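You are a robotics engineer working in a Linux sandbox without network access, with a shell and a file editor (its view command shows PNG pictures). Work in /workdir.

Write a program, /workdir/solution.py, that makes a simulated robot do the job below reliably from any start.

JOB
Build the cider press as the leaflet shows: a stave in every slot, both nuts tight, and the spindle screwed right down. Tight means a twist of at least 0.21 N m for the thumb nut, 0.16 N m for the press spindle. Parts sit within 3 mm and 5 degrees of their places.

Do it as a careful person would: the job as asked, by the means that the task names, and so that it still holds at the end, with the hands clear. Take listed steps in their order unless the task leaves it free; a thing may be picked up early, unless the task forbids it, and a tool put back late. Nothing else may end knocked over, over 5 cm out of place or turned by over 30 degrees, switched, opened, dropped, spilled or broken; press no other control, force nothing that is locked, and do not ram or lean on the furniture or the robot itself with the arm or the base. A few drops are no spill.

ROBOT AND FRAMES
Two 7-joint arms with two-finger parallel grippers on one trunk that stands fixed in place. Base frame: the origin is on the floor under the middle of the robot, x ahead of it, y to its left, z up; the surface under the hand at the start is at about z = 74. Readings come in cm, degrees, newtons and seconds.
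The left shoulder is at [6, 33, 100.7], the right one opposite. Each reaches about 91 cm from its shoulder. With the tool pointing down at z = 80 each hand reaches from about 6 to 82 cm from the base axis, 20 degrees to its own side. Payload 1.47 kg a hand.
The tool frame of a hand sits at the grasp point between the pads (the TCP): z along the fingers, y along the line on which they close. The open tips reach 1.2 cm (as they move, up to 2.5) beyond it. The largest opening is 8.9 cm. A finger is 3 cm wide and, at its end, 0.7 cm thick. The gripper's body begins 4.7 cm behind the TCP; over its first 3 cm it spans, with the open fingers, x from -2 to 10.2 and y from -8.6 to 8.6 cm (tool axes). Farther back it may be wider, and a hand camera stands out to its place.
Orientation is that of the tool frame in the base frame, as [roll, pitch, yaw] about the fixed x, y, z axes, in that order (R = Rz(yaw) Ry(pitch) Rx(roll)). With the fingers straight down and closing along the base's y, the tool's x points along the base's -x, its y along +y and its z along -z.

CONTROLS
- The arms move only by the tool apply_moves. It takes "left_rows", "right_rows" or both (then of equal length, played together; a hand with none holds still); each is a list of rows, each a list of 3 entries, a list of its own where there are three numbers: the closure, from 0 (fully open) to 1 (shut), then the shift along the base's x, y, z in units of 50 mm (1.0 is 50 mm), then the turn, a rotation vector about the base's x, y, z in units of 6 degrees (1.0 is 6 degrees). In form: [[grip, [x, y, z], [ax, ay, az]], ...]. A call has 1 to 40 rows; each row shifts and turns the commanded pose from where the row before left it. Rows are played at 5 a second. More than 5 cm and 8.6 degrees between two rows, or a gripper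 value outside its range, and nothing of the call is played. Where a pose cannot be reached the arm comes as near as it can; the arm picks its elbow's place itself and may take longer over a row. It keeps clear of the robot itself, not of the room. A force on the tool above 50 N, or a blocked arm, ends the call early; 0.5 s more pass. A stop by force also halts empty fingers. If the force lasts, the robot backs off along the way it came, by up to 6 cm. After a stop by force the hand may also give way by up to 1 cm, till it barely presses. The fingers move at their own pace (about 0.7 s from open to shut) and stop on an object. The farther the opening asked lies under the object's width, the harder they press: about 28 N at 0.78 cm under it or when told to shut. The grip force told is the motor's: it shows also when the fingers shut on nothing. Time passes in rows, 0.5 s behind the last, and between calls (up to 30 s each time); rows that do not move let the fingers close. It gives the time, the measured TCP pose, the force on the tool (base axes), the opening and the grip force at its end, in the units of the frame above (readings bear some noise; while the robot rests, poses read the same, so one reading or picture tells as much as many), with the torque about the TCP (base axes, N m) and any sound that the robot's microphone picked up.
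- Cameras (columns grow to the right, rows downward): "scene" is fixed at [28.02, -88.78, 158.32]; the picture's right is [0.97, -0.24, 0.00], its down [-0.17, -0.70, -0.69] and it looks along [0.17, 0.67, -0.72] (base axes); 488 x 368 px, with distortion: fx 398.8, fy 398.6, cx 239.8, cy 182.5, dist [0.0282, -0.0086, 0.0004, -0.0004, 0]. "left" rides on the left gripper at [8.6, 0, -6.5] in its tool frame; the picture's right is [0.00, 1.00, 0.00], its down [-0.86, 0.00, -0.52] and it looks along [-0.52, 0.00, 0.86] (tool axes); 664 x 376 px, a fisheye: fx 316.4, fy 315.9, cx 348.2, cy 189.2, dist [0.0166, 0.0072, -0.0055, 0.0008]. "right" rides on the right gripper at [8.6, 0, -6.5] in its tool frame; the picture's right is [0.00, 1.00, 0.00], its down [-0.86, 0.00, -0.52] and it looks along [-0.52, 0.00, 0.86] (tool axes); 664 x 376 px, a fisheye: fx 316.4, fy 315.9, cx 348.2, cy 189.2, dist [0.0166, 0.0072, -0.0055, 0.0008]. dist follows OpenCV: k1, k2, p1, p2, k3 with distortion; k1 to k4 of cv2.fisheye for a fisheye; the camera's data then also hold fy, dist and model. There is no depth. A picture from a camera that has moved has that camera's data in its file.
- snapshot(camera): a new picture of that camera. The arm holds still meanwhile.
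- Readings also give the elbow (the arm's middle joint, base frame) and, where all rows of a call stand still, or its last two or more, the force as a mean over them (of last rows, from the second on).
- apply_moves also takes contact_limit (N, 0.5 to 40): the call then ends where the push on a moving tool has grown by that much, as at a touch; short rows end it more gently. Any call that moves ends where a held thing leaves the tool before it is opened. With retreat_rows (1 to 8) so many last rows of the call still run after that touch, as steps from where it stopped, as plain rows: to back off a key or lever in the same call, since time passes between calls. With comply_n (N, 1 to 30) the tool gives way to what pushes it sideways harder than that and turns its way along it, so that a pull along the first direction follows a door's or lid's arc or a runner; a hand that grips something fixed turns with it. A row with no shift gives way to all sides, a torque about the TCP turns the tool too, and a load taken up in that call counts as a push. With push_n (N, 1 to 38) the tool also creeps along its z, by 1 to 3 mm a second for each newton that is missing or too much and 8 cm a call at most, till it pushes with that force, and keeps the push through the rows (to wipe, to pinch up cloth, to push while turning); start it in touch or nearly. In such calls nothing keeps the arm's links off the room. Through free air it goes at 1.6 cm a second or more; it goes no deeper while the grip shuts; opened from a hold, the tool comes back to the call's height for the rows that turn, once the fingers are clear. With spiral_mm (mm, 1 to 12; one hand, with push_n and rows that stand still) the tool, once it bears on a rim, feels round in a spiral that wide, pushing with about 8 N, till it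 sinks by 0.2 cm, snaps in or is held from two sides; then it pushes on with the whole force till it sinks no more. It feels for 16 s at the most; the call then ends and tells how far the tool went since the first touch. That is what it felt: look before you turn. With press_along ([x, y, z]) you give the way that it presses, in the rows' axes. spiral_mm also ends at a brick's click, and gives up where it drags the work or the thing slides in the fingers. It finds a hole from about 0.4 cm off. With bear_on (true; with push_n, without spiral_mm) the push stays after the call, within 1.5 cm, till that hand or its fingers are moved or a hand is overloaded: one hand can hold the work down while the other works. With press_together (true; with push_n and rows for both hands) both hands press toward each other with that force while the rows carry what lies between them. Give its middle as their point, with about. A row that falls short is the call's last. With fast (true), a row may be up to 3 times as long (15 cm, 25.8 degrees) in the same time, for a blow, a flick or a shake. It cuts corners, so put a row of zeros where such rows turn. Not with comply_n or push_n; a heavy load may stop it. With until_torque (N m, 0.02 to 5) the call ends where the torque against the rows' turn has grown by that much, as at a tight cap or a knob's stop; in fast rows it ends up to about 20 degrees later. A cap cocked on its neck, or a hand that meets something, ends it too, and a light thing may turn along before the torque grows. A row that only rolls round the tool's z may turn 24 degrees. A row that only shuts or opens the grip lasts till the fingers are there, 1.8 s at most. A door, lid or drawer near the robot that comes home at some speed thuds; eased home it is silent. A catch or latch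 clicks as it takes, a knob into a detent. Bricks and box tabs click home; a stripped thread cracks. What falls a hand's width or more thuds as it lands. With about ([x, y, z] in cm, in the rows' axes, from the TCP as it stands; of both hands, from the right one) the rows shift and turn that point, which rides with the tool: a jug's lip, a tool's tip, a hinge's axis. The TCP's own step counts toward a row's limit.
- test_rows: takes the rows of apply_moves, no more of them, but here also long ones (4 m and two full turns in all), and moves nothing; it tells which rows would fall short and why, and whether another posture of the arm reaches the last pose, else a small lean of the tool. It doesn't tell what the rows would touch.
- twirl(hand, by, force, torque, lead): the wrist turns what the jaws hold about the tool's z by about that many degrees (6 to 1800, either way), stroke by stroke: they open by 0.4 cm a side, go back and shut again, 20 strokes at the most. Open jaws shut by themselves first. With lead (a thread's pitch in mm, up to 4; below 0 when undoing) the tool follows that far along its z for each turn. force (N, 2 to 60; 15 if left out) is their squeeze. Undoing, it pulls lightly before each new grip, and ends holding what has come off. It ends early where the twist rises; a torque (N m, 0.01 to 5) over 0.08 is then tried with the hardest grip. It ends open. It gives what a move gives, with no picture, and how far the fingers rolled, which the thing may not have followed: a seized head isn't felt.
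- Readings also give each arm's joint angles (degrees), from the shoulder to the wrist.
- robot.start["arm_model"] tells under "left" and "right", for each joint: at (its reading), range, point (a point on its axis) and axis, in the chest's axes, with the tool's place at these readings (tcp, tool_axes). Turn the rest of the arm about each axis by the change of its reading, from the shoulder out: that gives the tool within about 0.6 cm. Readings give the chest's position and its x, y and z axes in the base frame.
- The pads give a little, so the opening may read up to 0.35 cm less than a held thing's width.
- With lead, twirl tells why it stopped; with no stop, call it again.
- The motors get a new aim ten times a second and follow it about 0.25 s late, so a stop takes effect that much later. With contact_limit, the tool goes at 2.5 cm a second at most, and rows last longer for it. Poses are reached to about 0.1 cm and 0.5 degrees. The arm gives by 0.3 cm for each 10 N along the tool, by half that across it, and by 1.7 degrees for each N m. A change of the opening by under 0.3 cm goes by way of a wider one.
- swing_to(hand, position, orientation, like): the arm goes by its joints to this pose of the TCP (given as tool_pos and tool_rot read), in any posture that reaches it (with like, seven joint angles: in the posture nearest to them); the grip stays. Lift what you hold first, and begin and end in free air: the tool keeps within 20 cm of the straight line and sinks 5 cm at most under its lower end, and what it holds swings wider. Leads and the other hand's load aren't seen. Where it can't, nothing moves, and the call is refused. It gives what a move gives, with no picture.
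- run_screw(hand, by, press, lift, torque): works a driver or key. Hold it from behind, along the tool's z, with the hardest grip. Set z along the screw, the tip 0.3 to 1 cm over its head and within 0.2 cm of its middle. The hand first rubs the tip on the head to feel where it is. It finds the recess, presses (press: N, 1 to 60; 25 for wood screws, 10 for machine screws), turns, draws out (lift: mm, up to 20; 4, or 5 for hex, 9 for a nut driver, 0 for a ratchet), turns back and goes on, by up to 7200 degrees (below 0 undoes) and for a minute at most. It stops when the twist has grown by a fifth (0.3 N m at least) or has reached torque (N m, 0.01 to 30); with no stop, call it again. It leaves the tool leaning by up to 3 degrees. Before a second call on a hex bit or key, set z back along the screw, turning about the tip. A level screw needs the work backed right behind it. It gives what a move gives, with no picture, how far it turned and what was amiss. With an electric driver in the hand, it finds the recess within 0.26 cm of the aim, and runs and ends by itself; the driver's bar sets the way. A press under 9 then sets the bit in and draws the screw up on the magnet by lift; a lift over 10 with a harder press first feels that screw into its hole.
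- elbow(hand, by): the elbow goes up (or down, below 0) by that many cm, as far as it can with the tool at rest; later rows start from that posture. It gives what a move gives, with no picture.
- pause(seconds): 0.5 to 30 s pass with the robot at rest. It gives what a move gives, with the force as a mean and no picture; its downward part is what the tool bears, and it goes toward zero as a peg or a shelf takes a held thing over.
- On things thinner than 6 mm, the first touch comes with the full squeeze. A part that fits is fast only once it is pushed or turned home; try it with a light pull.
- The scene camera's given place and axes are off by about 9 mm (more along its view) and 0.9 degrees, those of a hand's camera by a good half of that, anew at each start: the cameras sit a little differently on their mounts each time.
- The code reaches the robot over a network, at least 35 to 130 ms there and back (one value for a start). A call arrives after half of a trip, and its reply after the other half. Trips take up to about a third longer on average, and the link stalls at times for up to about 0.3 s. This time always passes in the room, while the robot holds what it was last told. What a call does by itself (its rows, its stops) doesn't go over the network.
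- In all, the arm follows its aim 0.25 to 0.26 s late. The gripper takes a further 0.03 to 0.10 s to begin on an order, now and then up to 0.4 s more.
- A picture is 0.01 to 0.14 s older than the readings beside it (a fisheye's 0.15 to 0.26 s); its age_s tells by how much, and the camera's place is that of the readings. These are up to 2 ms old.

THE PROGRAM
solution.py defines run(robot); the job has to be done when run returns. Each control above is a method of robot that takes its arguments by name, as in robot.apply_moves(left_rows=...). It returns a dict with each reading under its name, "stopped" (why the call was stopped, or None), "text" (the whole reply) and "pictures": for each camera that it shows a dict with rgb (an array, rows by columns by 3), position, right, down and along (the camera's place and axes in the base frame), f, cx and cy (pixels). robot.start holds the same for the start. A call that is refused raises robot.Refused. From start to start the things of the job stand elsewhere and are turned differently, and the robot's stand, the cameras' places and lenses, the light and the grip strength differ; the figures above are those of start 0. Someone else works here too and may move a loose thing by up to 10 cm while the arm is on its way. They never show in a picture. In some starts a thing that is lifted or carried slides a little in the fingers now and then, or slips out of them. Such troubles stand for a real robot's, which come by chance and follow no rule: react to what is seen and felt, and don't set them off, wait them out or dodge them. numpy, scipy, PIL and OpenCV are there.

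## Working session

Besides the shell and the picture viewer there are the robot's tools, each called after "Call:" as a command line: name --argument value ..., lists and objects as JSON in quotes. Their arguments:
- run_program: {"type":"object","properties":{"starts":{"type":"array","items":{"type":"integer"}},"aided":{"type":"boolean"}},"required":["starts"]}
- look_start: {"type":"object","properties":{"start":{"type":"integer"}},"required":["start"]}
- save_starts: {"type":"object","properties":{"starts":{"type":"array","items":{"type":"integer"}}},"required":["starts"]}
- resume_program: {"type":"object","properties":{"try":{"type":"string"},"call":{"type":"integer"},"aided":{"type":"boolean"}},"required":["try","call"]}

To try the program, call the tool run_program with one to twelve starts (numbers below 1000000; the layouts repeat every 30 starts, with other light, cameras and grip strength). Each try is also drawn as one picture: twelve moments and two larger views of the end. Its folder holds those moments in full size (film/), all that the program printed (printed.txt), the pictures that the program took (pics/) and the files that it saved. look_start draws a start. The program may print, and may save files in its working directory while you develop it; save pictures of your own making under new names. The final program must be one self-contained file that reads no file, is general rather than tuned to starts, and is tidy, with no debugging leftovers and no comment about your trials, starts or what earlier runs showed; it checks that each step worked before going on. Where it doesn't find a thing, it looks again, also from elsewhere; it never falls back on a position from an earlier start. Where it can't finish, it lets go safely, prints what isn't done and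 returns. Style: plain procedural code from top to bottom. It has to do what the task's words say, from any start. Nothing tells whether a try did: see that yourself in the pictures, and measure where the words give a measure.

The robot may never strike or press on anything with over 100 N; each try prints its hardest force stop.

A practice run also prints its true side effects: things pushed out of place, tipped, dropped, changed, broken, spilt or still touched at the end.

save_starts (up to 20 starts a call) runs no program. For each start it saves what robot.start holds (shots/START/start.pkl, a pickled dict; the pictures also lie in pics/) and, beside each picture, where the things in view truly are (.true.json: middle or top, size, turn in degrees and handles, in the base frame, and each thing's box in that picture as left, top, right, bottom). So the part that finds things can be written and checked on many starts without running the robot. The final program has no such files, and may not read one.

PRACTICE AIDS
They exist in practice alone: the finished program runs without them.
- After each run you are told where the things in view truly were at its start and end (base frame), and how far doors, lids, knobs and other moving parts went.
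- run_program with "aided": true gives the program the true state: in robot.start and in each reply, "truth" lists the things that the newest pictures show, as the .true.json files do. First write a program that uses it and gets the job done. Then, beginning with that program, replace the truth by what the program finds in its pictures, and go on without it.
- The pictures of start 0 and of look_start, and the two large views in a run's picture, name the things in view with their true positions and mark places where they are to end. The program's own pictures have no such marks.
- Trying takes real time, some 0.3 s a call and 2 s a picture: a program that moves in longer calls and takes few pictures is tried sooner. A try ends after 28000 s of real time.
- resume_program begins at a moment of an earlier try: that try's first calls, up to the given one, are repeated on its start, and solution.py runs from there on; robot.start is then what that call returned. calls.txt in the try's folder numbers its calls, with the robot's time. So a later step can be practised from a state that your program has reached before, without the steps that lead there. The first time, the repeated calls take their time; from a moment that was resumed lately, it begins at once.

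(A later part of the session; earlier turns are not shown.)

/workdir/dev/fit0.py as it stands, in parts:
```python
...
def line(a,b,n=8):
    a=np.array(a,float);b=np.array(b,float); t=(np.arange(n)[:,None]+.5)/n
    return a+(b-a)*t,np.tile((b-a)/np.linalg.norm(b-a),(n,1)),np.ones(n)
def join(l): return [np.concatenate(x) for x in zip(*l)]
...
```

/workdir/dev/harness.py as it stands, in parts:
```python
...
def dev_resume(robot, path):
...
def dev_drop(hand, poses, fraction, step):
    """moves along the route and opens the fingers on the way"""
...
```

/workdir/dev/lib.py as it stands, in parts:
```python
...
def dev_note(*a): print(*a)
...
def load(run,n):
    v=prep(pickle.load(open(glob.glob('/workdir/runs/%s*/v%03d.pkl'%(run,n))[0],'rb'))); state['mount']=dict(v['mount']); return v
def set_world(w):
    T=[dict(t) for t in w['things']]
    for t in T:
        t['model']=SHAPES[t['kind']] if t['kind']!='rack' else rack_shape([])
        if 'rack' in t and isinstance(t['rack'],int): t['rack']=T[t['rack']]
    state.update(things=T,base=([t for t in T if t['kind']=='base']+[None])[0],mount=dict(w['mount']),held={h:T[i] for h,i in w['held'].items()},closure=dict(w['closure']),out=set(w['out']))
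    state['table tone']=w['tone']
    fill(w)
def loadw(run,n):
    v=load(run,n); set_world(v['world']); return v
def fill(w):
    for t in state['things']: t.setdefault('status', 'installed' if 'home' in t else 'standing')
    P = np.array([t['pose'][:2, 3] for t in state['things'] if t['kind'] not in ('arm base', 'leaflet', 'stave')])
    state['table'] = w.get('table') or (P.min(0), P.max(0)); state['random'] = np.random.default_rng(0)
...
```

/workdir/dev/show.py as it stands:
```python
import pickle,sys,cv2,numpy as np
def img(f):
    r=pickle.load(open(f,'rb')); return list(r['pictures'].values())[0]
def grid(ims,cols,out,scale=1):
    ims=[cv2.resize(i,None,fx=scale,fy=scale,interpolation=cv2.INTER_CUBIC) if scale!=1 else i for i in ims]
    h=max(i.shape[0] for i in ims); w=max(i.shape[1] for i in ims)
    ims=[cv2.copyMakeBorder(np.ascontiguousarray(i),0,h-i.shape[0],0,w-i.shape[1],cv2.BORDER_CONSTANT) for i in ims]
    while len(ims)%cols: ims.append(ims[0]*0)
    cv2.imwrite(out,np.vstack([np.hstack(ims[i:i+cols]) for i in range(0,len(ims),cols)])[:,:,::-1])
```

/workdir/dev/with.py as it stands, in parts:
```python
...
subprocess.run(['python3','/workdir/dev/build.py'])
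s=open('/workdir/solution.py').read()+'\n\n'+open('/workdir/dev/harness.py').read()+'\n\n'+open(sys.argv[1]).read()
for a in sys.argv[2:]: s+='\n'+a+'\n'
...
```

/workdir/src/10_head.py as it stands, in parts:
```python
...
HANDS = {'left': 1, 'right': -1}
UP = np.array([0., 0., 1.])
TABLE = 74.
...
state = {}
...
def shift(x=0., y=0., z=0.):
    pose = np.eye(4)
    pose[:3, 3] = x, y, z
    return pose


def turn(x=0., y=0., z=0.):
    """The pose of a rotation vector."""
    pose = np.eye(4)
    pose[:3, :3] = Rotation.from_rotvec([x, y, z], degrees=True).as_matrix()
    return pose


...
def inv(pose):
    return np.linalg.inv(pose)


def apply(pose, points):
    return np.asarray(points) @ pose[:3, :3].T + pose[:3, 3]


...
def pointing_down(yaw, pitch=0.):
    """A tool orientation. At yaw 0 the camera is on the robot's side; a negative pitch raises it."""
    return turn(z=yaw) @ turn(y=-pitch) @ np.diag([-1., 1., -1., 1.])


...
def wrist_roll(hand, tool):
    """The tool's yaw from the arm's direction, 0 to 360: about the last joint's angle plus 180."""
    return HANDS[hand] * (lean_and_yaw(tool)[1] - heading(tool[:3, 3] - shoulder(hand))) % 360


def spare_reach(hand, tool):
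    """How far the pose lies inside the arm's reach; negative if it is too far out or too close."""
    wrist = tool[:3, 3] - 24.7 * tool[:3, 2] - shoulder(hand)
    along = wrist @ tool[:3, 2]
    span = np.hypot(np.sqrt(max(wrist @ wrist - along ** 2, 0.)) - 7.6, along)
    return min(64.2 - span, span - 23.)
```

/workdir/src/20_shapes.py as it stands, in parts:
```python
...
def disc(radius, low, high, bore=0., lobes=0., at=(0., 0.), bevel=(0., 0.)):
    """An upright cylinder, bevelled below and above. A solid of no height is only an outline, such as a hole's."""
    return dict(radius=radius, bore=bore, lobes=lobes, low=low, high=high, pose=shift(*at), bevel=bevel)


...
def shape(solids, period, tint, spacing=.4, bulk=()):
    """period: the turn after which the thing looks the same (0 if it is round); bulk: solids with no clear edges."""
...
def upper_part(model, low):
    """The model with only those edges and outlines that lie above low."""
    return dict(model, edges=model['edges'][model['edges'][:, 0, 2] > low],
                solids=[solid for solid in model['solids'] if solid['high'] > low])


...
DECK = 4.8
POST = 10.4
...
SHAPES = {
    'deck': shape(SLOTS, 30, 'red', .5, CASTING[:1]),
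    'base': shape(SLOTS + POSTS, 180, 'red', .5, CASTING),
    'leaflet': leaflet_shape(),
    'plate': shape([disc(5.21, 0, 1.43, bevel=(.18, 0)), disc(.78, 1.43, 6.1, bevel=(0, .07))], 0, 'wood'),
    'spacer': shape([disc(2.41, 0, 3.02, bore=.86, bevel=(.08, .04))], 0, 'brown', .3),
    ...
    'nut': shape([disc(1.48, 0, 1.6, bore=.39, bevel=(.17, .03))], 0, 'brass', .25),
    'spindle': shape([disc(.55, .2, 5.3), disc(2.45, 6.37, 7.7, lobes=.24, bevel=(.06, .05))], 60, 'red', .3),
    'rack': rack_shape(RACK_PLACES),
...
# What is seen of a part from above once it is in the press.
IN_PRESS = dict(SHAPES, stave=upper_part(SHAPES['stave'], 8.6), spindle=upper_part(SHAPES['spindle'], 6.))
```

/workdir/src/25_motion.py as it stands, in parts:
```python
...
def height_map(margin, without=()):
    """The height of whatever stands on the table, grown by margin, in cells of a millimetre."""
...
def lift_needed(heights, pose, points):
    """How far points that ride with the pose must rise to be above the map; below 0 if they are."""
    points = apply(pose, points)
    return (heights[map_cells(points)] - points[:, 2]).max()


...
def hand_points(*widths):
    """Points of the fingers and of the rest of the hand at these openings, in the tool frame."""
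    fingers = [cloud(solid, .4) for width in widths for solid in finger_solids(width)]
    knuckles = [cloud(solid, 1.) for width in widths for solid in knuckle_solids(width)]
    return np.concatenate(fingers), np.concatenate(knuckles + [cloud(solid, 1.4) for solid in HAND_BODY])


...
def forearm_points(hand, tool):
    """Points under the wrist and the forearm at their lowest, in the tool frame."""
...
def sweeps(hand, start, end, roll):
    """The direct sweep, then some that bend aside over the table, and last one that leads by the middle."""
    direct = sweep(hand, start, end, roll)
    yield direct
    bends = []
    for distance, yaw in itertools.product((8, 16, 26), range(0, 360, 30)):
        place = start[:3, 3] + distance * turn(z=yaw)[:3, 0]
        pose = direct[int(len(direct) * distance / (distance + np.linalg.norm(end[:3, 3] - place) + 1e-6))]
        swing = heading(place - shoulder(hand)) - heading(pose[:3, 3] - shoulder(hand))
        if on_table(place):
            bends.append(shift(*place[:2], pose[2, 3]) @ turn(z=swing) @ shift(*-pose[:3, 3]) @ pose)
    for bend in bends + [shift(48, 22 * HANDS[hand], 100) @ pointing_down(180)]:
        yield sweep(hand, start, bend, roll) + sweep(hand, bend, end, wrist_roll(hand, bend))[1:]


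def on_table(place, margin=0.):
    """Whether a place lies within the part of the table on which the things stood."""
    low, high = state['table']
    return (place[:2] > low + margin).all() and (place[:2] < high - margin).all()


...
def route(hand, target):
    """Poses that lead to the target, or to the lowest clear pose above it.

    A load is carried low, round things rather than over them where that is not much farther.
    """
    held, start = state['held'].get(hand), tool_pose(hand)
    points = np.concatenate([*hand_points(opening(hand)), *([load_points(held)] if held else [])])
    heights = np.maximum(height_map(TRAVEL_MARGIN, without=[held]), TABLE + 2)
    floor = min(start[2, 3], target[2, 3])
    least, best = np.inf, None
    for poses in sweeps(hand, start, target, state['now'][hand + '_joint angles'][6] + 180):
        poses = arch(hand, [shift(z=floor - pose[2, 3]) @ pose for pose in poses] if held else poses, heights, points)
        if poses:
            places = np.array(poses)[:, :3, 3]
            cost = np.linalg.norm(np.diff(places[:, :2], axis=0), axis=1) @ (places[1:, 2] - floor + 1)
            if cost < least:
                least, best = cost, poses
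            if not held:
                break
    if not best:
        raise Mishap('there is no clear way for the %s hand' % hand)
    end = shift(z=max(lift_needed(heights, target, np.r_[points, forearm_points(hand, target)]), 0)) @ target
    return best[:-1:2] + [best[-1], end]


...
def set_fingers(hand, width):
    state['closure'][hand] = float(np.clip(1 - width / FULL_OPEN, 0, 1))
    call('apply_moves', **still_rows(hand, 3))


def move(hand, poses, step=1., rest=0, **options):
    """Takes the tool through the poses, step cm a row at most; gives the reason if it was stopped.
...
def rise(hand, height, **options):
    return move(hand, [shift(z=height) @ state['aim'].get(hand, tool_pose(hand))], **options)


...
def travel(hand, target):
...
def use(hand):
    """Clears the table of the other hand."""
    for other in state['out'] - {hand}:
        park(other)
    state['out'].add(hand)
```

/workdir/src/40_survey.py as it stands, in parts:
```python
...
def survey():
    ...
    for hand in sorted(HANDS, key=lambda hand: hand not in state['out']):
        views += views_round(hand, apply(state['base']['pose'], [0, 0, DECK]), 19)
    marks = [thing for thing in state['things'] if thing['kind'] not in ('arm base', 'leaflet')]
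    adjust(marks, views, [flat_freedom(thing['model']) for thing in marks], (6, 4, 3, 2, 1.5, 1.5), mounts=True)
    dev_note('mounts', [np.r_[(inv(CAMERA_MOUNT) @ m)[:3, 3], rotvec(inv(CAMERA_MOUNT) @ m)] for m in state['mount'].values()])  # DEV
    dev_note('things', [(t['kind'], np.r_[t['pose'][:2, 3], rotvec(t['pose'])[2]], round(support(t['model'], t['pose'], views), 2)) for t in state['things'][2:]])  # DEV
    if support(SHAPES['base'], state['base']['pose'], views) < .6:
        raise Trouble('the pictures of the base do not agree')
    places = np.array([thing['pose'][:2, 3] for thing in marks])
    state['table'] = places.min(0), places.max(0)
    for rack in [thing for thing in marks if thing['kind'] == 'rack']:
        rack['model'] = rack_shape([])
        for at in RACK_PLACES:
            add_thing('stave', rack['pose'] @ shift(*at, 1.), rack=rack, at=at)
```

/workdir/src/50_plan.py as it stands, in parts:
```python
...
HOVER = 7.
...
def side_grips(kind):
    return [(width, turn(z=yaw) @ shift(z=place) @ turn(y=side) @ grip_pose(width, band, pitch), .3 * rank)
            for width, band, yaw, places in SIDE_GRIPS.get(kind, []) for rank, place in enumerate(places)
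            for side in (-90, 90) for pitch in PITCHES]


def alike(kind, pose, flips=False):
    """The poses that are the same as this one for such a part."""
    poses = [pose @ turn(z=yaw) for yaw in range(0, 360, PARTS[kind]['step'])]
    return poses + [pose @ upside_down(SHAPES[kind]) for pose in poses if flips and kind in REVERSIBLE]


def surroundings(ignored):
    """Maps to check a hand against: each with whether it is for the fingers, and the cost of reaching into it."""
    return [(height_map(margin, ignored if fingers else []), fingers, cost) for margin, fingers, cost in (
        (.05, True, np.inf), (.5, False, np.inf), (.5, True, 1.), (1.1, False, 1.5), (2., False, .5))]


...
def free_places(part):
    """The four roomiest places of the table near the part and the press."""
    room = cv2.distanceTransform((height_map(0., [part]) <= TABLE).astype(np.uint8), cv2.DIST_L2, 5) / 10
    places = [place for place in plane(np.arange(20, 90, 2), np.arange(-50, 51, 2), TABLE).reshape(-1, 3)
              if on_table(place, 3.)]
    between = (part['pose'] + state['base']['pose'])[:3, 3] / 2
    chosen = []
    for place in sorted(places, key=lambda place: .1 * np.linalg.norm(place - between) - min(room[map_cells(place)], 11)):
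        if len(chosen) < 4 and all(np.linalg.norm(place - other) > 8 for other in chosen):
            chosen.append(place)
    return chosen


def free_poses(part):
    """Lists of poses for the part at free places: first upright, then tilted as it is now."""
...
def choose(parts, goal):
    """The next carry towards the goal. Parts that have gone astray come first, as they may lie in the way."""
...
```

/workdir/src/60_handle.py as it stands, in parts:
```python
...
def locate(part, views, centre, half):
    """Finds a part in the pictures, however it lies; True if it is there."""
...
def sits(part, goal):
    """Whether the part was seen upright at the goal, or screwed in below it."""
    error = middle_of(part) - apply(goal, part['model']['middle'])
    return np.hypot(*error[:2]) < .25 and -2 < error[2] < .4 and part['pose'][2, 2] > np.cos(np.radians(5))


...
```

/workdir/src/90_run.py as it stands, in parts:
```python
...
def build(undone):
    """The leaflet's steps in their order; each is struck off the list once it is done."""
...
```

View /workdir/view/a.png

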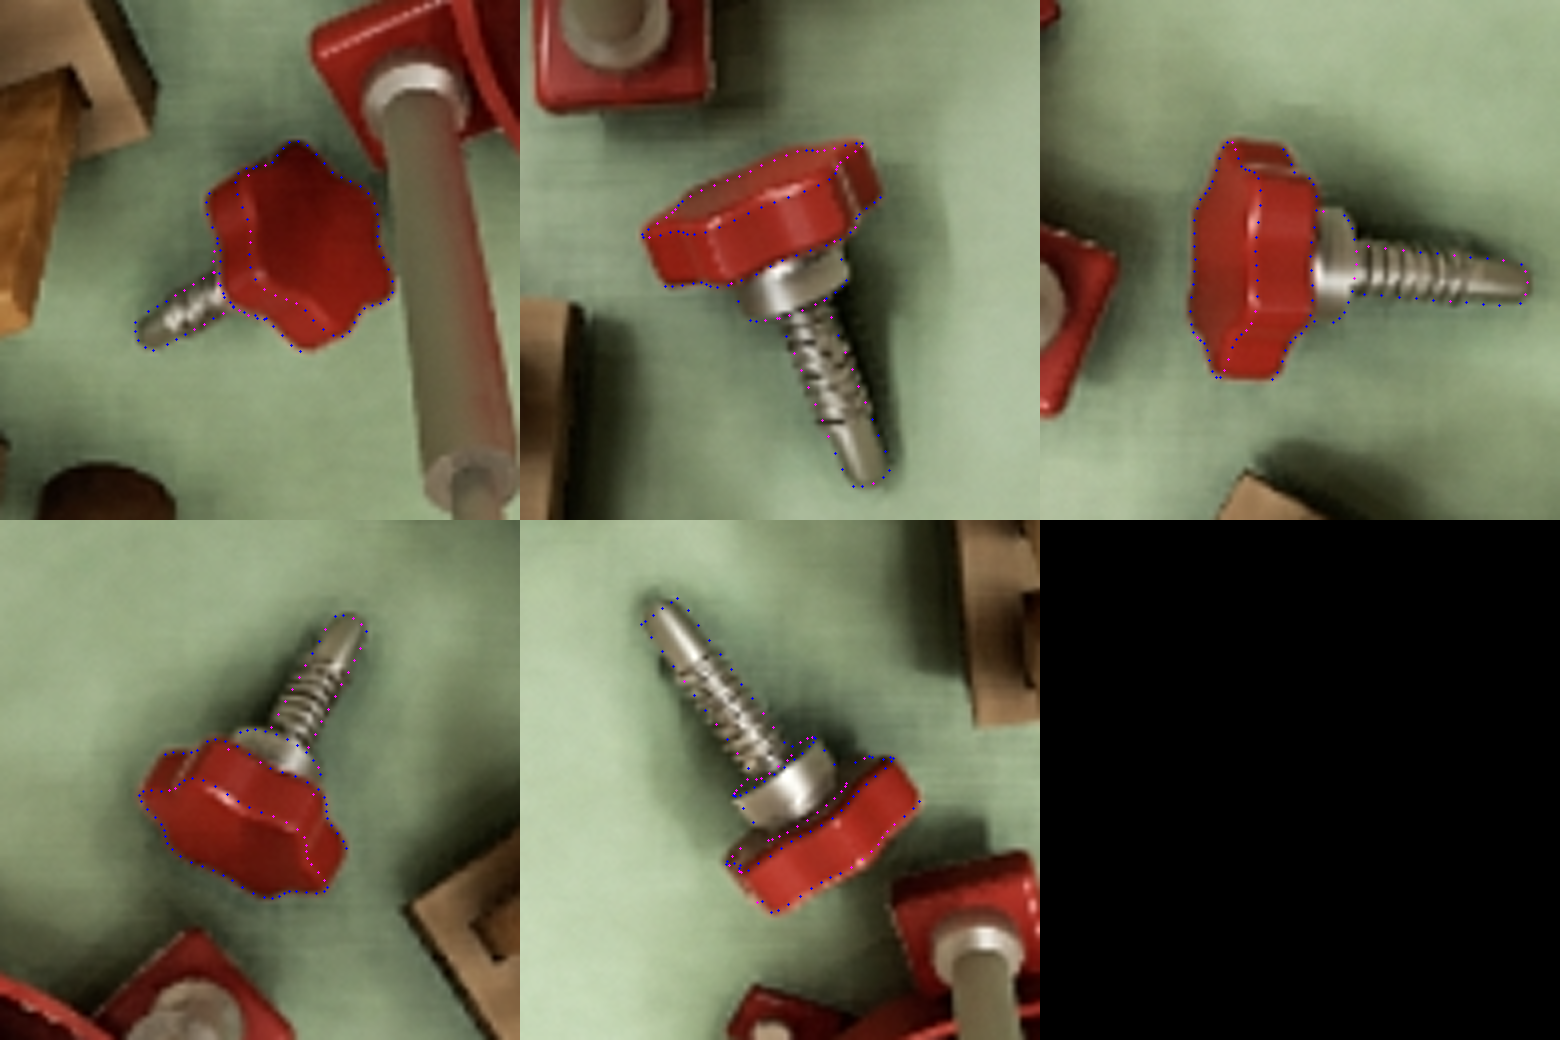

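```bash
cd /workdir && python3 - <<'E'
def sub(path, old, new, count=1):
    s=open(path).read(); assert old in s, (path, old); open(path,'w').write(s.replace(old,new,count))
sub('src/20_shapes.py',"""shape([disc(.55, .2, 5.3), disc(2.45, 6.37, 7.7, lobes=.24, bevel=(.06, .05))], 60, 'red', .3),""","""shape([disc(.55, .2, 5.), disc(1.27, 5., 6.37), disc(2.45, 6.37, 7.7, lobes=.24, bevel=(.06, .05))],
                     60, 'red', .3),""")
sub('src/20_shapes.py',"upper_part(SHAPES['spindle'], 6.)","upper_part(SHAPES['spindle'], 6.4)")
E
cat > dev/mock.py <<'E'
exec(open('/workdir/dev/lib.py').read())
class Mock:
    Refused=KeyError
    def __init__(s): s.T={h:shift(26,50*HANDS[h],112)@pointing_down(130*HANDS[h]) for h in HANDS}; s.c=dict.fromkeys(HANDS,1.); s.worst=99; s.u=[999,0]; s.paths=[]; s.rows=0
    def read(s):
        r={'stopped':None}
        for h,T in s.T.items():
            r[h+'_tool_pos']=T[:3,3].copy(); r[h+'_tool_rot']=Rotation.from_matrix(T[:3,:3]).as_euler('xyz',degrees=True); r[h+'_gripper_width']=8.9*(1-s.c[h]); r[h+'_joint angles']=[0]*6+[wrist_roll(h,T)-180]
        return r
    def apply_moves(s,**k):
        for h in HANDS:
            for c,p,w in k.get(h+'_rows',[]):
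                T=s.T[h]; s.c[h]=c; N=turn(*(6*np.array(w)))@T; N[:3,3]=T[:3,3]+5*np.array(p); s.T[h]=N; s.rows+=1
                s.worst=min(s.worst,spare_reach(h,N)); u=wrist_roll(h,N); s.u=[min(s.u[0],u),max(s.u[1],u)]
                if h in state['held']: s.paths[-1].append((N@state['held'][h]['grip'])[:3,3])
        return s.read()
def goals(b):
    G=[('plate',shift(z=DECK)),('spacer',shift(z=6.2)),('thrust block',shift(z=9.2))]
    S=[turn(z=30*k)@shift(6,0,3)@turn(z=90) for k in range(12)]
    G+=[('stave',p) for p in sorted(S,key=lambda p:-(b@p)[0,3])]
    G+=[('hoop',shift(z=11.55)),('beam',turn(z=90)@shift(z=15)),('nut',shift(0,POST,18)),('nut',shift(0,-POST,18)),('spindle',shift(z=14.2))]
    return [(k,b@p) for k,p in G]
ims=[]
for f in sys.argv[1:]:
    set_world(pickle.load(open(f+'/world.pkl','rb'))); m=Mock(); state.update(robot=m,now=m.read(),out=set(),aim={})
    b=state['base']['pose']; out=[]; t0=time.time(); H=height_map(0.)
    for kind,g in goals(b):
      for rep in range(3):
        parts=[t for t in state['things'] if t['kind']==kind and t['status']!='installed']
        try: p=choose(parts,g)
        except Trouble: p=None
        if p is None: out.append(kind+':NONE'); parts[0].update(pose=g,status='installed'); break
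        h,part=p['hand'],p['part']; err=''
        try:
            use(h); set_fingers(h,p['width']+p['gap']); tool=part['pose']@p['turned']@p['tool']
            travel(h,shift(z=HOVER)@tool); move(h,[tool]); set_fingers(h,p['width']); part['grip']=inv(p['tool']); state['held'][h]=part; m.paths.append([])
            travel(h,shift(z=p['lead']+1.5)@p['goal']@p['tool'])
        except Trouble as e: err='!'+str(e)
        move(h,[p['goal']@p['tool']]); state['held'].clear(); part.update(pose=p['goal']); rise(h,4)
        pitch=np.degrees(np.arcsin(-p['tool'][2,0]))
        out.append('%s:%s%d/%.1f%s'%(kind[:2],h[0],round(pitch),p['cost'],err))
        if sits(part,g): part['status']='installed'; break
    print(f,' '.join(out),'reach',round(m.worst,1),np.round(m.u),round(time.time()-t0),'s',m.rows//5,'s rows')
    im=np.dstack([np.where(H>TABLE,200-6*(H-TABLE),255).clip(0,255)]*3).astype(np.uint8)
    lo,hi=state['table']; cv2.rectangle(im,tuple((lo[::-1]*10+[1000,100]).astype(int).tolist()),tuple((hi[::-1]*10+[1000,100]).astype(int).tolist()),(0,0,0),1)
    for P in m.paths:
        for a,c in zip(P,P[1:]):
            k=np.clip((c[2]-76)/12,0,1); cv2.line(im,tuple((a[1::-1]*10+[1000,100]).astype(int).tolist()),tuple((c[1::-1]*10+[1000,100]).astype(int).tolist()),(int(255*k),int(200*(1-k)),0),3)
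    ims.append(im[330:1030,350:1600][::-1,::-1])
grid(ims,2,'view/a.png',.6)
E
python3 dev/hunt_test.py 022 | grep -v hunt; python3 dev/mock.py runs/018_start{8,10,20,22} runs/021_start{0,1}
```

```text
locate spindle [0.67 0.68 0.67 0.68 0.67 0.5  0.5  0.49 0.49 0.49 0.15] [61.52 -9.81 76.59] tilt 70.3
True 11.7s
    no hand can bring the spindle to its place 2.9s
locate nut [0.83 0.82 0.83 0.83 0.82 0.55 0.56 0.55 0.55 0.55 0.29] [54.84 22.49 74.74] tilt 1.4
True 10.9s
   PLAN left 2.4 2.9 1.6 0.6 [1, 0] [ 58.49  15.38  92.     0.     0.   165.07] 0.8s
locate stave [0.67 0.68 0.67 0.67 0.67 0.67 0.68 0.67 0.67 0.67 0.17] [64.85 -5.84 75.96] tilt 71.5
True 11.3s
   PLAN right 1.7 2.36 1.6 0.0 [6, 6] [ 64.87  -7.59  77.6  106.91  19.     5.92] 3.0s
locate spacer [0.82 0.82 0.83 0.83 0.83 0.82 0.82 0.83 0.82 0.83 0.17] [70.93 -8.9  76.17] tilt 89.0
True 11.2s
   PLAN right 8.5 4.8 1.6 4.7 [36, 57] [  58.51    4.98   80.2    -0.     -0.   -179.93] 0.3s
locate thrust block [0.77 0.76 0.75 0.77 0.75 0.78 0.79 0.79 0.77 0.79 0.25] [ 58.25 -18.13  75.26] tilt 1.5
True 9.0s
   PLAN right 3.5 3.75 1.6 1.7 [2, 0] [  58.51    4.98   83.2    -0.     -0.   -149.93] 0.5s
locate stave [0.83 0.83 0.83 0.83 0.83 0.83 0.83 0.83 0.83 0.83 0.08] [62.47  0.37 79.27] tilt 90.1
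True 7.8s
   PLAN left 7.9 2.36 1.6 0.0 [57, 33] [ 58.  22.  74.   0.   0. 140.] 0.7s
locate beam [0.75 0.75 0.75 0.75 0.92 0.92 0.92 0.92 0.92 0.75 0.12] [58.16 31.78 75.46] tilt 179.4
True 8.5s
    no hand can bring the beam to its place 1.7s
locate plate [0.2] [ 53.44 -12.5   92.95] tilt 1.1
False 6.7s
locate hoop [0.88 0.9  0.88 0.87 0.89 0.88 0.9  0.89 0.87 0.88 0.12] [66.95 25.27 76.15] tilt 10.4
True 9.0s
   PLAN left 1.1 1.81 1.6 1.05 [10, 0] [ 58.51   4.98  85.55   0.     0.   150.07] 0.6s
runs/018_start8 pl:r0/1.3 sp:r10/1.2 th:r0/1.0 st:r10/1.5 st:r-10/4.2 st:r0/1.9 st:r-10/2.6 st:r0/1.5 st:r-36/5.4 st:r-36/5.3 st:l10/2.5 st:r0/2.2 st:r0/2.1 st:r0/1.6 st:l0/3.8 ho:l0/0.5 be:l-36/5.2 be:l-20/2.2 nu:l0/1.2 nu:l-28/3.6 sp:r-20/3.1 reach 0.6 [ 48. 326.] 33 s 352 s rows
runs/018_start10 pl:l-20/2.6 sp:r-28/3.6 th:r-10/1.4 st:l20/2.2 st:l-10/2.1 st:r-10/4.6 st:l0/1.9 st:r-10/2.9 st:r-36/5.3 st:r-36/5.3 st:l0/2.2 st:r0/2.0 st:l0/2.1 st:r0/2.2 st:r0/2.2 ho:l0/1.0 be:l0/1.7 nu:l0/0.8 nu:l-10/1.8 sp:r-10/2.4 reach 0.5 [ 53. 317.] 35 s 379 s rows
runs/018_start20 pl:r-20/2.6 sp:r0/1.1 th:r-36/4.5 st:r20/1.9 st:r-10/2.2 st:l-10/4.7 st:r0/1.9 st:l-10/3.0 st:l-36/5.3 st:l-36/5.3 st:r0/2.3 st:l0/2.1 st:r0/2.1 st:l0/2.0 st:r0/2.1 ho:l0/0.9 be:r0/1.1 nu:l0/1.0 nu:l-20/2.3 sp:r-10/1.7 reach -0.1 [ 53. 293.] 40 s 386 s rows
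runs/018_start22 pl:r-10/2.1 sp:r10/1.2 th:r20/1.9 st:r20/1.8 st:r-10/2.0 st:l-10/4.6 st:r0/1.9 st:l-10/2.9 st:l-36/5.3 st:l-36/5.2 st:r0/2.1 st:l0/2.4 st:r0/2.0 st:r-10/2.2 st:l20/2.5 st:l0/1.7 ho:l0/0.9 be:l-10/2.3 nu:l0/0.8 nu:l-20/3.1 sp:r-36/5.1 reach 0.2 [ 53. 300.] 31 s 373 s rows
runs/021_start0 pl:r0/1.8 sp:r0/0.9 th:l-20/2.9 st:r0/0.9 st:r0/1.5 st:r0/1.6 st:r0/1.5 st:r0/1.5 st:r-36/5.3 st:r-36/5.3 st:r0/1.8 st:l0/2.1 st:r0/2.0 st:l0/2.0 st:r0/2.0 ho:r0/0.6 be:l0/1.5 nu:l0/0.7 nu:l-10/2.3 sp:r0/1.0 reach 0.9 [ 52. 269.] 41 s 354 s rows
runs/021_start1 pl:r0/1.7 sp:r10/1.0 th:r0/1.1 st:l0/0.9 st:l0/1.8 st:l0/1.4 st:l0/1.5 st:l0/1.4 st:l36/5.3 st:l-36/5.3 st:r0/2.1 st:l0/2.1 st:r0/1.9 st:l0/2.0 st:r0/2.1 ho:l0/1.0 be:l0/0.8 nu:l0/0.7 nu:l0/1.3 sp:r-10/1.8 reach 1.6 [ 34. 298.] 42 s 365 s rows
```

View /workdir/view/a.png

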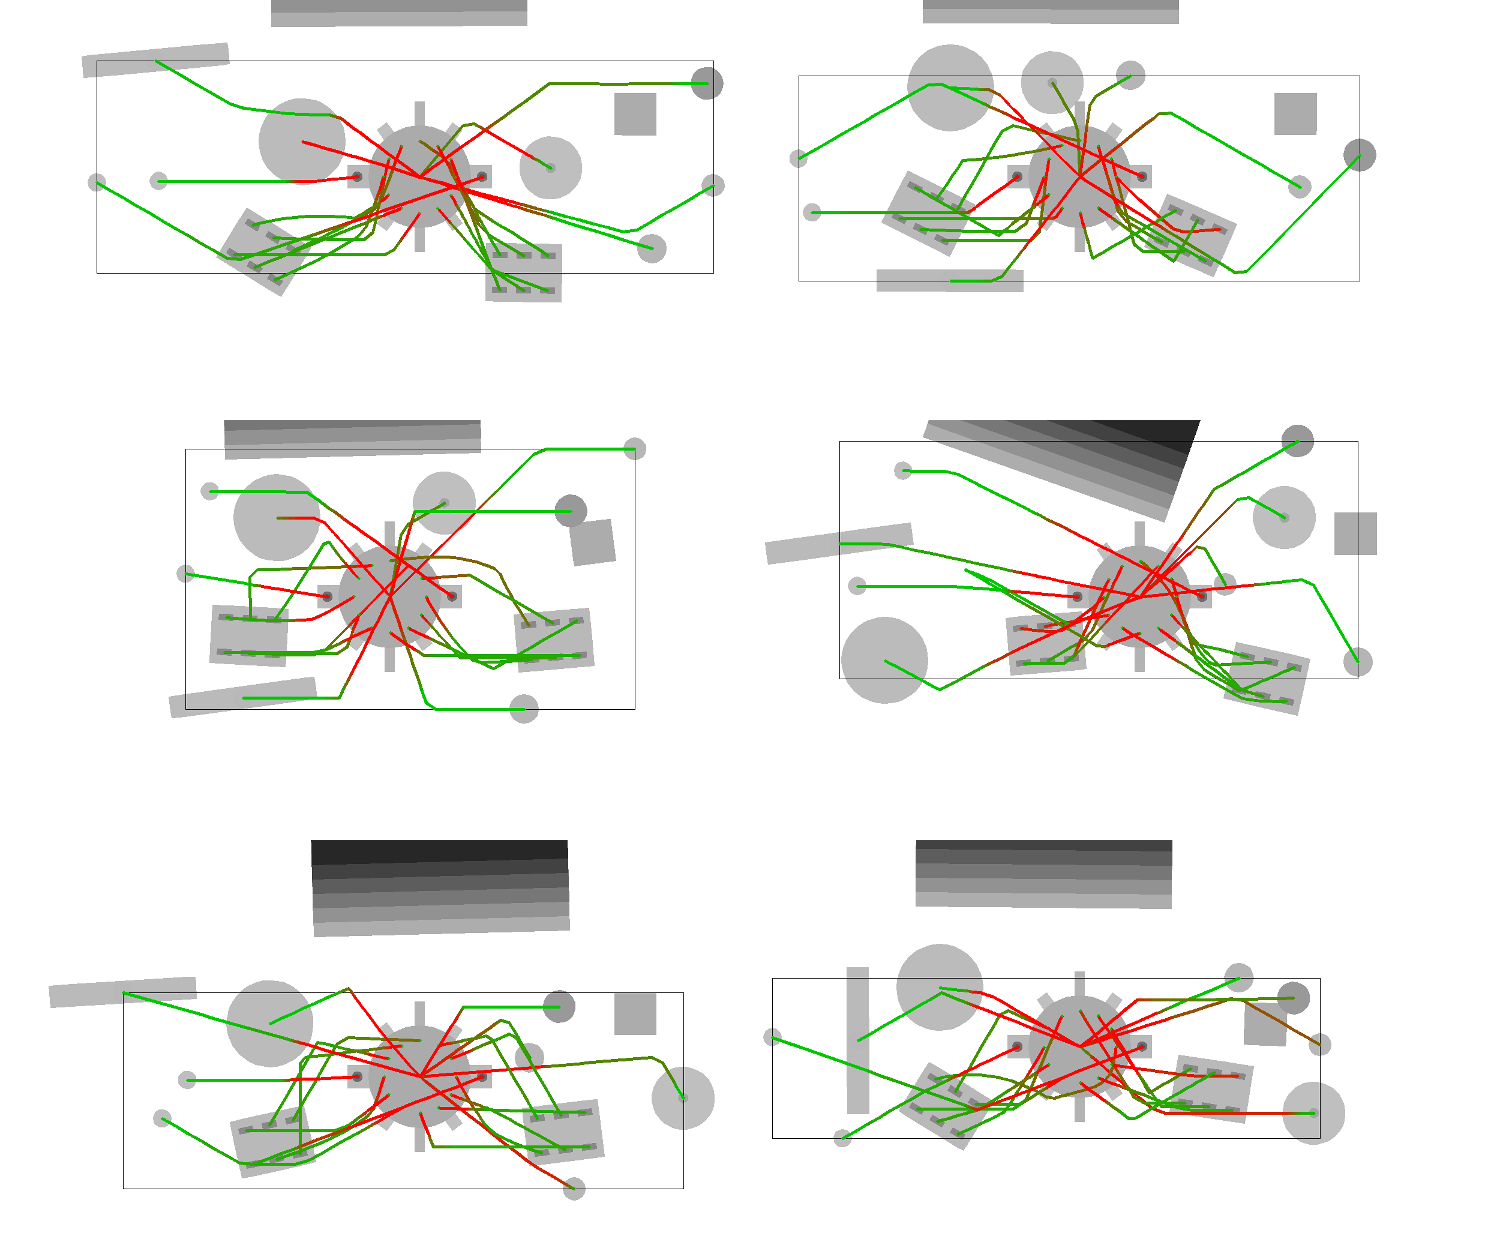

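```bash
cd /workdir && sed -i 's/(places\[1:, 2\] - floor + 1)/(places[1:, 2] - floor + 3)/' src/25_motion.py && cat > /tmp/t.py <<'E'
exec(open('/workdir/dev/lib.py').read())
D=pickle.load(open(glob.glob('runs/022*/drops.pkl')[0],'rb')); d=D[0]
loadw('022',d['views'][0]); V=[load('022',n) for n in d['views']]; part=state['things'][d['index']]
locate(part,V,d['centre'],20.); pose=part['pose']
print([round((p@turn(z=30))[2,1],2) for p in alike('spindle',pose)])
maps=surroundings([part])
for w,t,c in side_grips('spindle'):
    for p in alike('spindle',pose):
        T=p@t; lean=np.degrees(np.arccos(-T[2,2]))
        if lean<40 and abs(T[2,1])<.35:
            print(round(lean),T[:3,2],[(round(spare_reach(h,T)),round(wrist_roll(h,T)),round(lift_needed(maps[-1][0],T,forearm_points(h,T)),1)) for h in HANDS],[round(lift_needed(H,T,hand_points(w,w+1.6)[not f]),1) for H,f,_ in maps[:2]])
print(free_places(part),[len(g) for g in free_poses(part)])
E
python3 /tmp/t.py
```

```text
hunt scores [0.31 0.3  0.3  0.3  0.29]
locate spindle [0.67 0.68 0.67 0.68 0.67 0.5  0.5  0.49 0.49 0.49 0.15] [61.52 -9.81 76.59] tilt 70.3
[0.83, 0.02, -0.8, -0.83, -0.02, 0.8]
20 [-0.1   0.32 -0.94] [(-6, 149, -3.9), (12, 271, -8.0)] [0.0, 5.6]
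10 [-0.04  0.16 -0.99] [(-2, 148, -2.0), (12, 272, -9.2)] [-0.2, 5.3]
30 [-0.15  0.47 -0.87] [(-11, 149, -7.2), (11, 271, -7.6)] [-0.4, 5.3]
1 [ 0.02  0.   -1.  ] [(2, 148, -1.8), (12, 272, -9.8)] [-0.4, 6.8]
40 [-0.21  0.6  -0.77] [(-15, 149, -5.4), (10, 270, -8.7)] [-0.6, 5.5]
8 [ 0.07 -0.13 -0.99] [(5, 148, -7.4), (12, 272, -9.8)] [-0.6, 7.3]
16 [ 0.12 -0.26 -0.96] [(8, 148, -13.2), (11, 273, -4.4)] [-0.7, 8.7]
25 [ 0.17 -0.39 -0.9 ] [(10, 148, -11.1), (11, 273, -6.9)] [-0.8, 11.8]
37 [ 0.23 -0.56 -0.79] [(13, 147, -7.7), (9, 273, -12.0)] [-0.8, 12.8]
20 [-0.1   0.32 -0.94] [(-6, 329, -3.9), (12, 91, -8.0)] [0.0, 7.3]
30 [-0.15  0.47 -0.87] [(-11, 329, -7.2), (11, 91, -7.6)] [-0.4, 5.3]
10 [-0.04  0.16 -0.99] [(-2, 328, -2.0), (12, 92, -9.2)] [-0.2, 8.6]
40 [-0.21  0.6  -0.77] [(-15, 329, -5.4), (10, 90, -8.7)] [-0.6, 5.5]
1 [ 0.02  0.   -1.  ] [(2, 328, -1.8), (12, 92, -9.8)] [-0.4, 9.3]
8 [ 0.07 -0.13 -0.99] [(5, 328, -7.4), (12, 92, -9.8)] [-0.6, 9.9]
16 [ 0.12 -0.26 -0.96] [(8, 328, -13.2), (11, 93, -4.4)] [-0.7, 10.3]
[array([ 66., -12.,  74.], dtype=float32), array([52., -6., 74.], dtype=float32), array([ 60., -18.,  74.], dtype=float32), array([58., 22., 74.], dtype=float32)] [72, 18]
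```

```bash
cd /workdir && python3 - <<'E'
def sub(path, old, new, count=1):
    s=open(path).read(); assert old in s, (path, old); open(path,'w').write(s.replace(old,new,count))
sub('src/40_survey.py',"""    places = np.array([thing['pose'][:2, 3] for thing in marks])
""","""    places = np.concatenate([apply(thing['pose'], thing['model']['edges'][:, 0])[:, :2] for thing in marks])
""")
sub('src/25_motion.py',"if on_table(place):","if on_table(place, 3.):")
sub('src/25_motion.py',"def on_table(place, margin=0.):","def on_table(place, margin):")
sub('src/50_plan.py',"on_table(place, 3.)","on_table(place, 5.)")
for f in 'dev/lib.py','dev/harness.py':
    sub(f,"np.array([t['pose'][:2, 3] for t in state['things'] if","np.concatenate([apply(t['pose'], t['model']['edges'][:, 0])[:, :2] for t in state['things'] if")
E
cat > dev/drop2.py <<'E'
_travel, _install, _locate = travel, install, locate
_log = []
def travel(hand, target):
    part = state['held'].get(hand)
    if part and not part.get('dropped') and _rng.random() < CHANCE.get(part['kind'], CHANCE['*']):
        part['dropped'] = True
        dev_drop(hand, route(hand, target), _rng.uniform(*SPAN), 2.7)
        set_fingers(hand, 0)
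    _travel(hand, target)
def locate(part, views, centre, half):
    _log.append(dict(kind=part['kind'], index=[i for i, o in enumerate(state['things']) if o is part][0], views=list(range(len(_views) - len(views) + 1, len(_views) + 1)), centre=centre))
    pickle.dump(_log, open('drops.pkl', 'wb'))
    return _locate(part, views, centre, half)
def install(kind, goal, thread=None):
    if kind in SKIP: return dict(pose=goal)
    try:
        return _install(kind, goal, thread if SCREW else None)
    except Trouble as e:
        dev_note('GAVE UP', e); print('GAVE UP', e)
        for t in state['things']:
            if t['kind'] == kind and t['status'] in ('missing', 'astray'): t['status'] = 'installed'
        return dict(pose=goal)
def run(robot):
    global _rng
    _rng = np.random.default_rng(SEED)
    dev_resume(robot, WORLD)
    build(['plate', 'spacer', 'thrust block', 'staves', 'hoop', 'beam', 'nuts', 'spindle'])
SKIP = (); SCREW = True; SPAN = (.05, .7)
E
python3 dev/with.py dev/drop2.py "WORLD='/workdir/runs/021_start1/world.pkl'; SEED=1; CHANCE={'*':1,'stave':.6}"
```

```text
1438 lines
```

Call:
resume_program --try "021_start1" --call 63 --aided true

```text
start 1: the program crashed; ended at 3252 s after 1398 calls; force stops 0; side effects: none; picture: runs/023_start1/film.png
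truly, at the start (base frame, cm): oak stave middle [48.2, 32.2, 79.8], turned -122.0 degrees; oak stave middle [46.1, 28.8, 79.8], turned -122.0 degrees; oak stave middle [44.0, 25.4, 79.8], turned -122.0 degrees; oak stave middle [53.1, 29.2, 79.8], turned -122.0 degrees; oak stave middle [51.0, 25.8, 79.8], turned -122.0 degrees; oak stave middle [48.9, 22.3, 79.8], turned -122.0 degrees; oak stave middle [49.1, -12.6, 79.8], turned -99.0 degrees; oak stave middle [48.5, -16.6, 79.8], turned -99.0 degrees; oak stave middle [47.9, -20.5, 79.8], turned -99.0 degrees; oak stave middle [54.9, -13.5, 79.8], turned -99.0 degrees; oak stave middle [54.2, -17.5, 79.8], turned -99.0 degrees; oak stave middle [53.6, -21.4, 79.8], turned -99.0 degrees; pressing plate middle [47.4, -34.1, 77.0], turned 167.0 degrees; spacer block middle [70.0, -21.6, 75.5], turned -94.0 degrees; iron thrust block middle [58.8, -35.1, 75.6], turned -170.0 degrees; basket hoop middle [68.4, 28.3, 75.0], turned 147.0 degrees
truly, at the end (base frame, cm): oak stave middle [61.5, 10.2, 81.8], turned 150.0 degrees; oak stave middle [53.3, 8.0, 81.8], turned -120.0 degrees; oak stave middle [58.5, 11.0, 81.8], turned 0.0 degrees; oak stave middle [52.5, 5.0, 81.8], turned -90.0 degrees; oak stave middle [63.7, 8.0, 81.8], turned 120.0 degrees; oak stave middle [58.5, -1.0, 81.8], turned 0.0 degrees; oak stave middle [64.5, 5.0, 81.8], turned -90.0 degrees; oak stave middle [63.7, 2.0, 81.8], turned 60.0 degrees; oak stave middle [53.3, 2.0, 81.8], turned -60.0 degrees; oak stave middle [61.5, -0.2, 81.8], turned 30.0 degrees; oak stave middle [55.5, 10.2, 81.8], turned -150.0 degrees; oak stave middle [55.5, -0.2, 81.8], turned -30.0 degrees; pressing plate middle [58.4, 5.2, 81.8], turned 133.0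 degrees; spacer block middle [58.4, 5.1, 81.7], turned 7.0 degrees; iron thrust block middle [48.1, -33.9, 75.6], turned 22.0 degrees; basket hoop middle [58.6, 4.9, 86.5], turned 82.0 degrees
o its place.
Trying again, as the thrust block does not go into its place.
GAVE UP the thrust block is not in its place after many tries
Trying again, as the stave has slipped out of the fingers.
Trying again, as the stave has slipped out of the fingers.
Trying again, as there is no clear way for the left hand.
Trying again, as the stave has slipped out of the fingers.
Trying again, as the left hand fell short of its aim.
Trying again, as the stave has slipped out of the fingers.
Trying again, as the stave has slipped out of the fingers.
Trying again, as the stave has slipped out of the fingers.
Trying again, as the stave has slipped out of the fingers.
Trying again, as the hoop has slipped out of the fingers.
solution.py:1317: RuntimeWarning: invalid value encountered in arccos
  dev_note('PLAN', part['kind'], choice['hand'], round(choice['cost'], 1), choice['width'], choice['gap'], 'lead', choice['lead'], 'leans', [round(np.degrees(np.arccos(-(p @ choice['tool'])[2, 2]))) for p in (part['pose'] @ choice['turned'], choice['goal'])], dev_six(choice['goal']))  # DEV
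Traceback (most recent call last):
  File "solution.py", line 1506, in run
    build(['plate', 'spacer', 'thrust block', 'staves', 'hoop', 'beam', 'nuts', 'spindle'])
    ~~~~~^^^^^^^^^^^^^^^^^^^^^^^^^^^^^^^^^^^^^^^^^^^^^^^^^^^^^^^^^^^^^^^^^^^^^^^^^^^^^^^^^^
  File "solution.py", line 1398, in build
    install('beam', base @ shift(z=15) @ turn(z=90))
    ~~~~~~~^^^^^^^^^^^^^^^^^^^^^^^^^^^^^^^^^^^^^^^^^
  File "solution.py", line 1496, in install
    return _install(kind, goal, thread if SCREW else None)
  File "solution.py", line 1371, in install
    carry(choose(loose, goal))
    ~~~~~^^^^^^^^^^^^^^^^^^^^^
  File "solution.py", line 1317, in carry
    dev_note('PLAN', part['kind'], choice['hand'], round(choice['cost'], 1), choice['width'], choice['gap'], 'lead', choice['lead'], 'leans', [round(np.degrees(np.arccos(-(p @ choice['tool'])[2, 2]))) for p in (part['pose'] @ choice['turned'], choice['goal'])], dev_six(choice['goal']))  # DEV
                                                                                                                                               ~~~~~^^^^^^^^^^^^^^^^^^^^^^^^^^^^^^^^^^^^^^^^^^^^^^^^^^^^
ValueError: cannot convert float NaN to integer
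```

```bash
cd /workdir; grep -v "picture\|candidate\|sight\|grip error\|hunt sc\|stopped $\|ease" runs/023_start1/log.txt | cut -c1-190 | head -70
```

```text
[1 131s] PLAN plate right 1.7 1.59 1.6 lead 0.0 leans [0, 0] [  58.51    4.98   78.8    -0.     -0.   -149.93]
[12 153s] gripped 1.59 27.7 [-0.1, -0.3, 0.4]
[14 160s] DEV DROP at [ 54.58   0.23  99.68 174.59  43.21   0.38] 19 24
[15 162s] MISHAP the plate has slipped out of the fingers
[32 190s] locate plate [0.95 0.95 0.95 0.95 0.95 0.55 0.54 0.57 0.54 0.55 0.16] [50.29 -5.06 76.86] tilt 26.4
[32 190s]    truth plate [49.6, -5.8, 78.9] off [ 0.04 -0.02 -0.02] tilt 27
[32 190s] PLAN plate right 1.5 1.59 1.6 lead 0.0 leans [17, 10] [ 58.51   4.98  78.8    0.     0.   165.07]
[38 213s] gripped 1.57 27.3 [0.3, -0.1, 0.0]
[45 226s] slide -0.04 [-0.7, -0.7, 0.8] [0.02, 0.07, -0.01]
[48 229s] check plate 0.88 [-0.03  0.06  0.    0.    0.    0.  ]
[48 229s] PLAN spacer right 1.0 4.8 1.6 lead 4.7 leans [10, 10] [ 58.52   4.92  80.23   0.     0.   150.07]
[57 245s] gripped 4.44 27.4 [-0.7, 0.0, 0.4]
[59 250s] DEV DROP at [  62.14   -0.24   91.34 -177.25   16.84   12.12] 11 16
[60 252s] MISHAP the spacer has slipped out of the fingers
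[77 275s] locate spacer [0.93 0.9  0.93 0.93 0.92 0.9  0.91 0.89 0.9  0.9  0.17] [ 78.33 -11.67  76.15] tilt 89.1
[77 275s]    truth spacer [78.3, -11.7, 76.2] off [-0.03 -0.03  0.05] tilt 90
[93 308s] locate spacer [0.8  0.81 0.8  0.8  0.81 0.81 0.8  0.81 0.8  0.8  0.79] [ 78.3  -11.64  76.18] tilt 89.6
[93 308s]    truth spacer [78.3, -11.7, 76.2] off [-0.   -0.06  0.02] tilt 90
[93 308s] PLAN spacer right 11.2 4.8 0.8 lead 4.7 leans [36, 57] [  58.52    4.92   80.23   -0.     -0.   -179.93]
[99 333s] gripped 4.79 28.1 [-0.7, -0.3, 0.1]
[109 357s] slide 0.01 [0.1, 0.4, 1.6] [0.03, -0.03, 0.02]
[112 361s] check spacer 0.87 [ 0.16 -0.    0.    0.    0.    0.  ]
[112 361s] PLAN thrust block right 1.1 3.75 1.6 lead 1.7 leans [0, 0] [  58.52    4.92   83.25   -0.     -0.   -149.93]
[121 378s] gripped 3.81 27.8 [0.9, -0.5, -0.2]
[123 383s] DEV DROP at [  70.01  -15.99   86.02 -157.76   86.37    0.41] 7 12
[124 385s] MISHAP the thrust block has slipped out of the fingers
[142 408s] locate thrust block [0.91 0.91 0.91 0.9  0.9  0.94 0.93 0.94 0.94 0.93 0.05] [ 70.7  -20.23  76.06] tilt 39.0
[142 408s]    truth thrust block [70.6, -20.1, 75.9] off [-0.18  0.25 -0.35] tilt 142
[142 408s] PLAN thrust block right 3.3 3.75 1.6 lead 1.7 leans [6, 36] [  58.52    4.92   83.25   -0.     -0.   -179.93]
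[148 435s] gripped 3.54 27.6 [-0.1, 0.6, 0.8]
[155 449s] slide 2.02 [-0.2, -0.6, 0.9] [0.0, -0.01, 0.0]
[156 466s] pushed 1.99 [0.6, -2.7, 5.4] None
[158 467s] slid 0.17 0.91
[163 473s] slide 2.0 [-0.6, 0.6, 0.6] [-0.01, 0.02, 0.02]
[164 490s] pushed 1.97 [0.9, -1.5, 7.5] None
[166 491s] slid 0.15 0.91
[171 498s] slide 2.02 [1.2, -0.6, 0.4] [0.01, 0.03, -0.01]
[172 515s] pushed 2.0 [0.9, -1.4, 6.2] None
[174 516s] slid 0.16 0.87
[177 521s] slide 2.0 [-0.8, -0.6, 0.2] [-0.02, 0.05, 0.01]
[178 538s] pushed 1.98 [0.5, -3.0, 7.6] None
[180 539s] slid 0.16 0.87
[183 544s] slide 2.02 [-0.9, 0.4, 0.1] [-0.02, 0.01, 0.0]
[184 561s] pushed 2.0 [1.8, -1.0, 5.1] None
[186 562s] slid 0.16 0.87
[187 564s] MISHAP the thrust block does not go into its place
[196 580s] slide 0.46 [-0.4, -0.4, 1.2] [0.0, 0.0, 0.0]
[199 583s] check thrust block 0.55 [-0.13 -0.04  0.    0.    0.    0.  ]
[199 583s] PLAN thrust block right 0.4 3.75 1.6 lead 1.7 leans [0, 0] [  58.52    4.92   83.25   -0.     -0.   -149.93]
[207 595s] MISHAP the thrust block is not where it was
[225 620s] locate thrust block [0.84 0.84 0.83 0.84 0.84 0.82 0.8  0.8  0.82 0.8  0.84] [ 70.03 -11.9   75.82] tilt 0.7
[225 620s]    truth thrust block [70.1, -11.9, 75.6] off [ 0.07  0.   -0.47] tilt 180
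[225 620s] PLAN thrust block right 0.4 3.75 1.6 lead 1.7 leans [1, 0] [  58.52    4.92   83.25   -0.     -0.   -149.93]
[231 646s] gripped 3.74 27.9 [0.2, 0.2, 0.3]
[239 658s] slide 2.03 [0.5, -0.1, -0.9] [0.02, 0.0, -0.01]
[240 675s] pushed 2.02 [-3.4, -0.9, 7.5] None
[242 676s] slid 0.04 0.76
[245 681s] slide 2.04 [-0.2, -0.1, -1.1] [0.03, 0.0, -0.01]
[246 698s] pushed 2.02 [-3.4, -1.3, 7.4] None
[248 699s] slid 0.04 0.84
[253 705s] slide 2.01 [-0.2, 0.7, -0.8] [-0.03, 0.0, 0.02]
[254 722s] pushed 2.01 [-2.0, -1.2, 4.1] None
[256 723s] slid 0.05 0.84
[259 728s] slide 2.04 [0.4, 0.4, -1.6] [0.0, 0.0, 0.01]
[260 745s] pushed 2.0 [-3.1, -1.1, 7.6] None
[262 746s] slid 0.05 0.84
[267 752s] slide 2.03 [-0.1, -0.2, -0.6] [-0.03, -0.03, -0.03]
[268 769s] pushed 2.01 [-1.6, -1.4, 5.7] None
[270 771s] slid 0.07 0.84
[271 772s] MISHAP the thrust block does not go into its place
```

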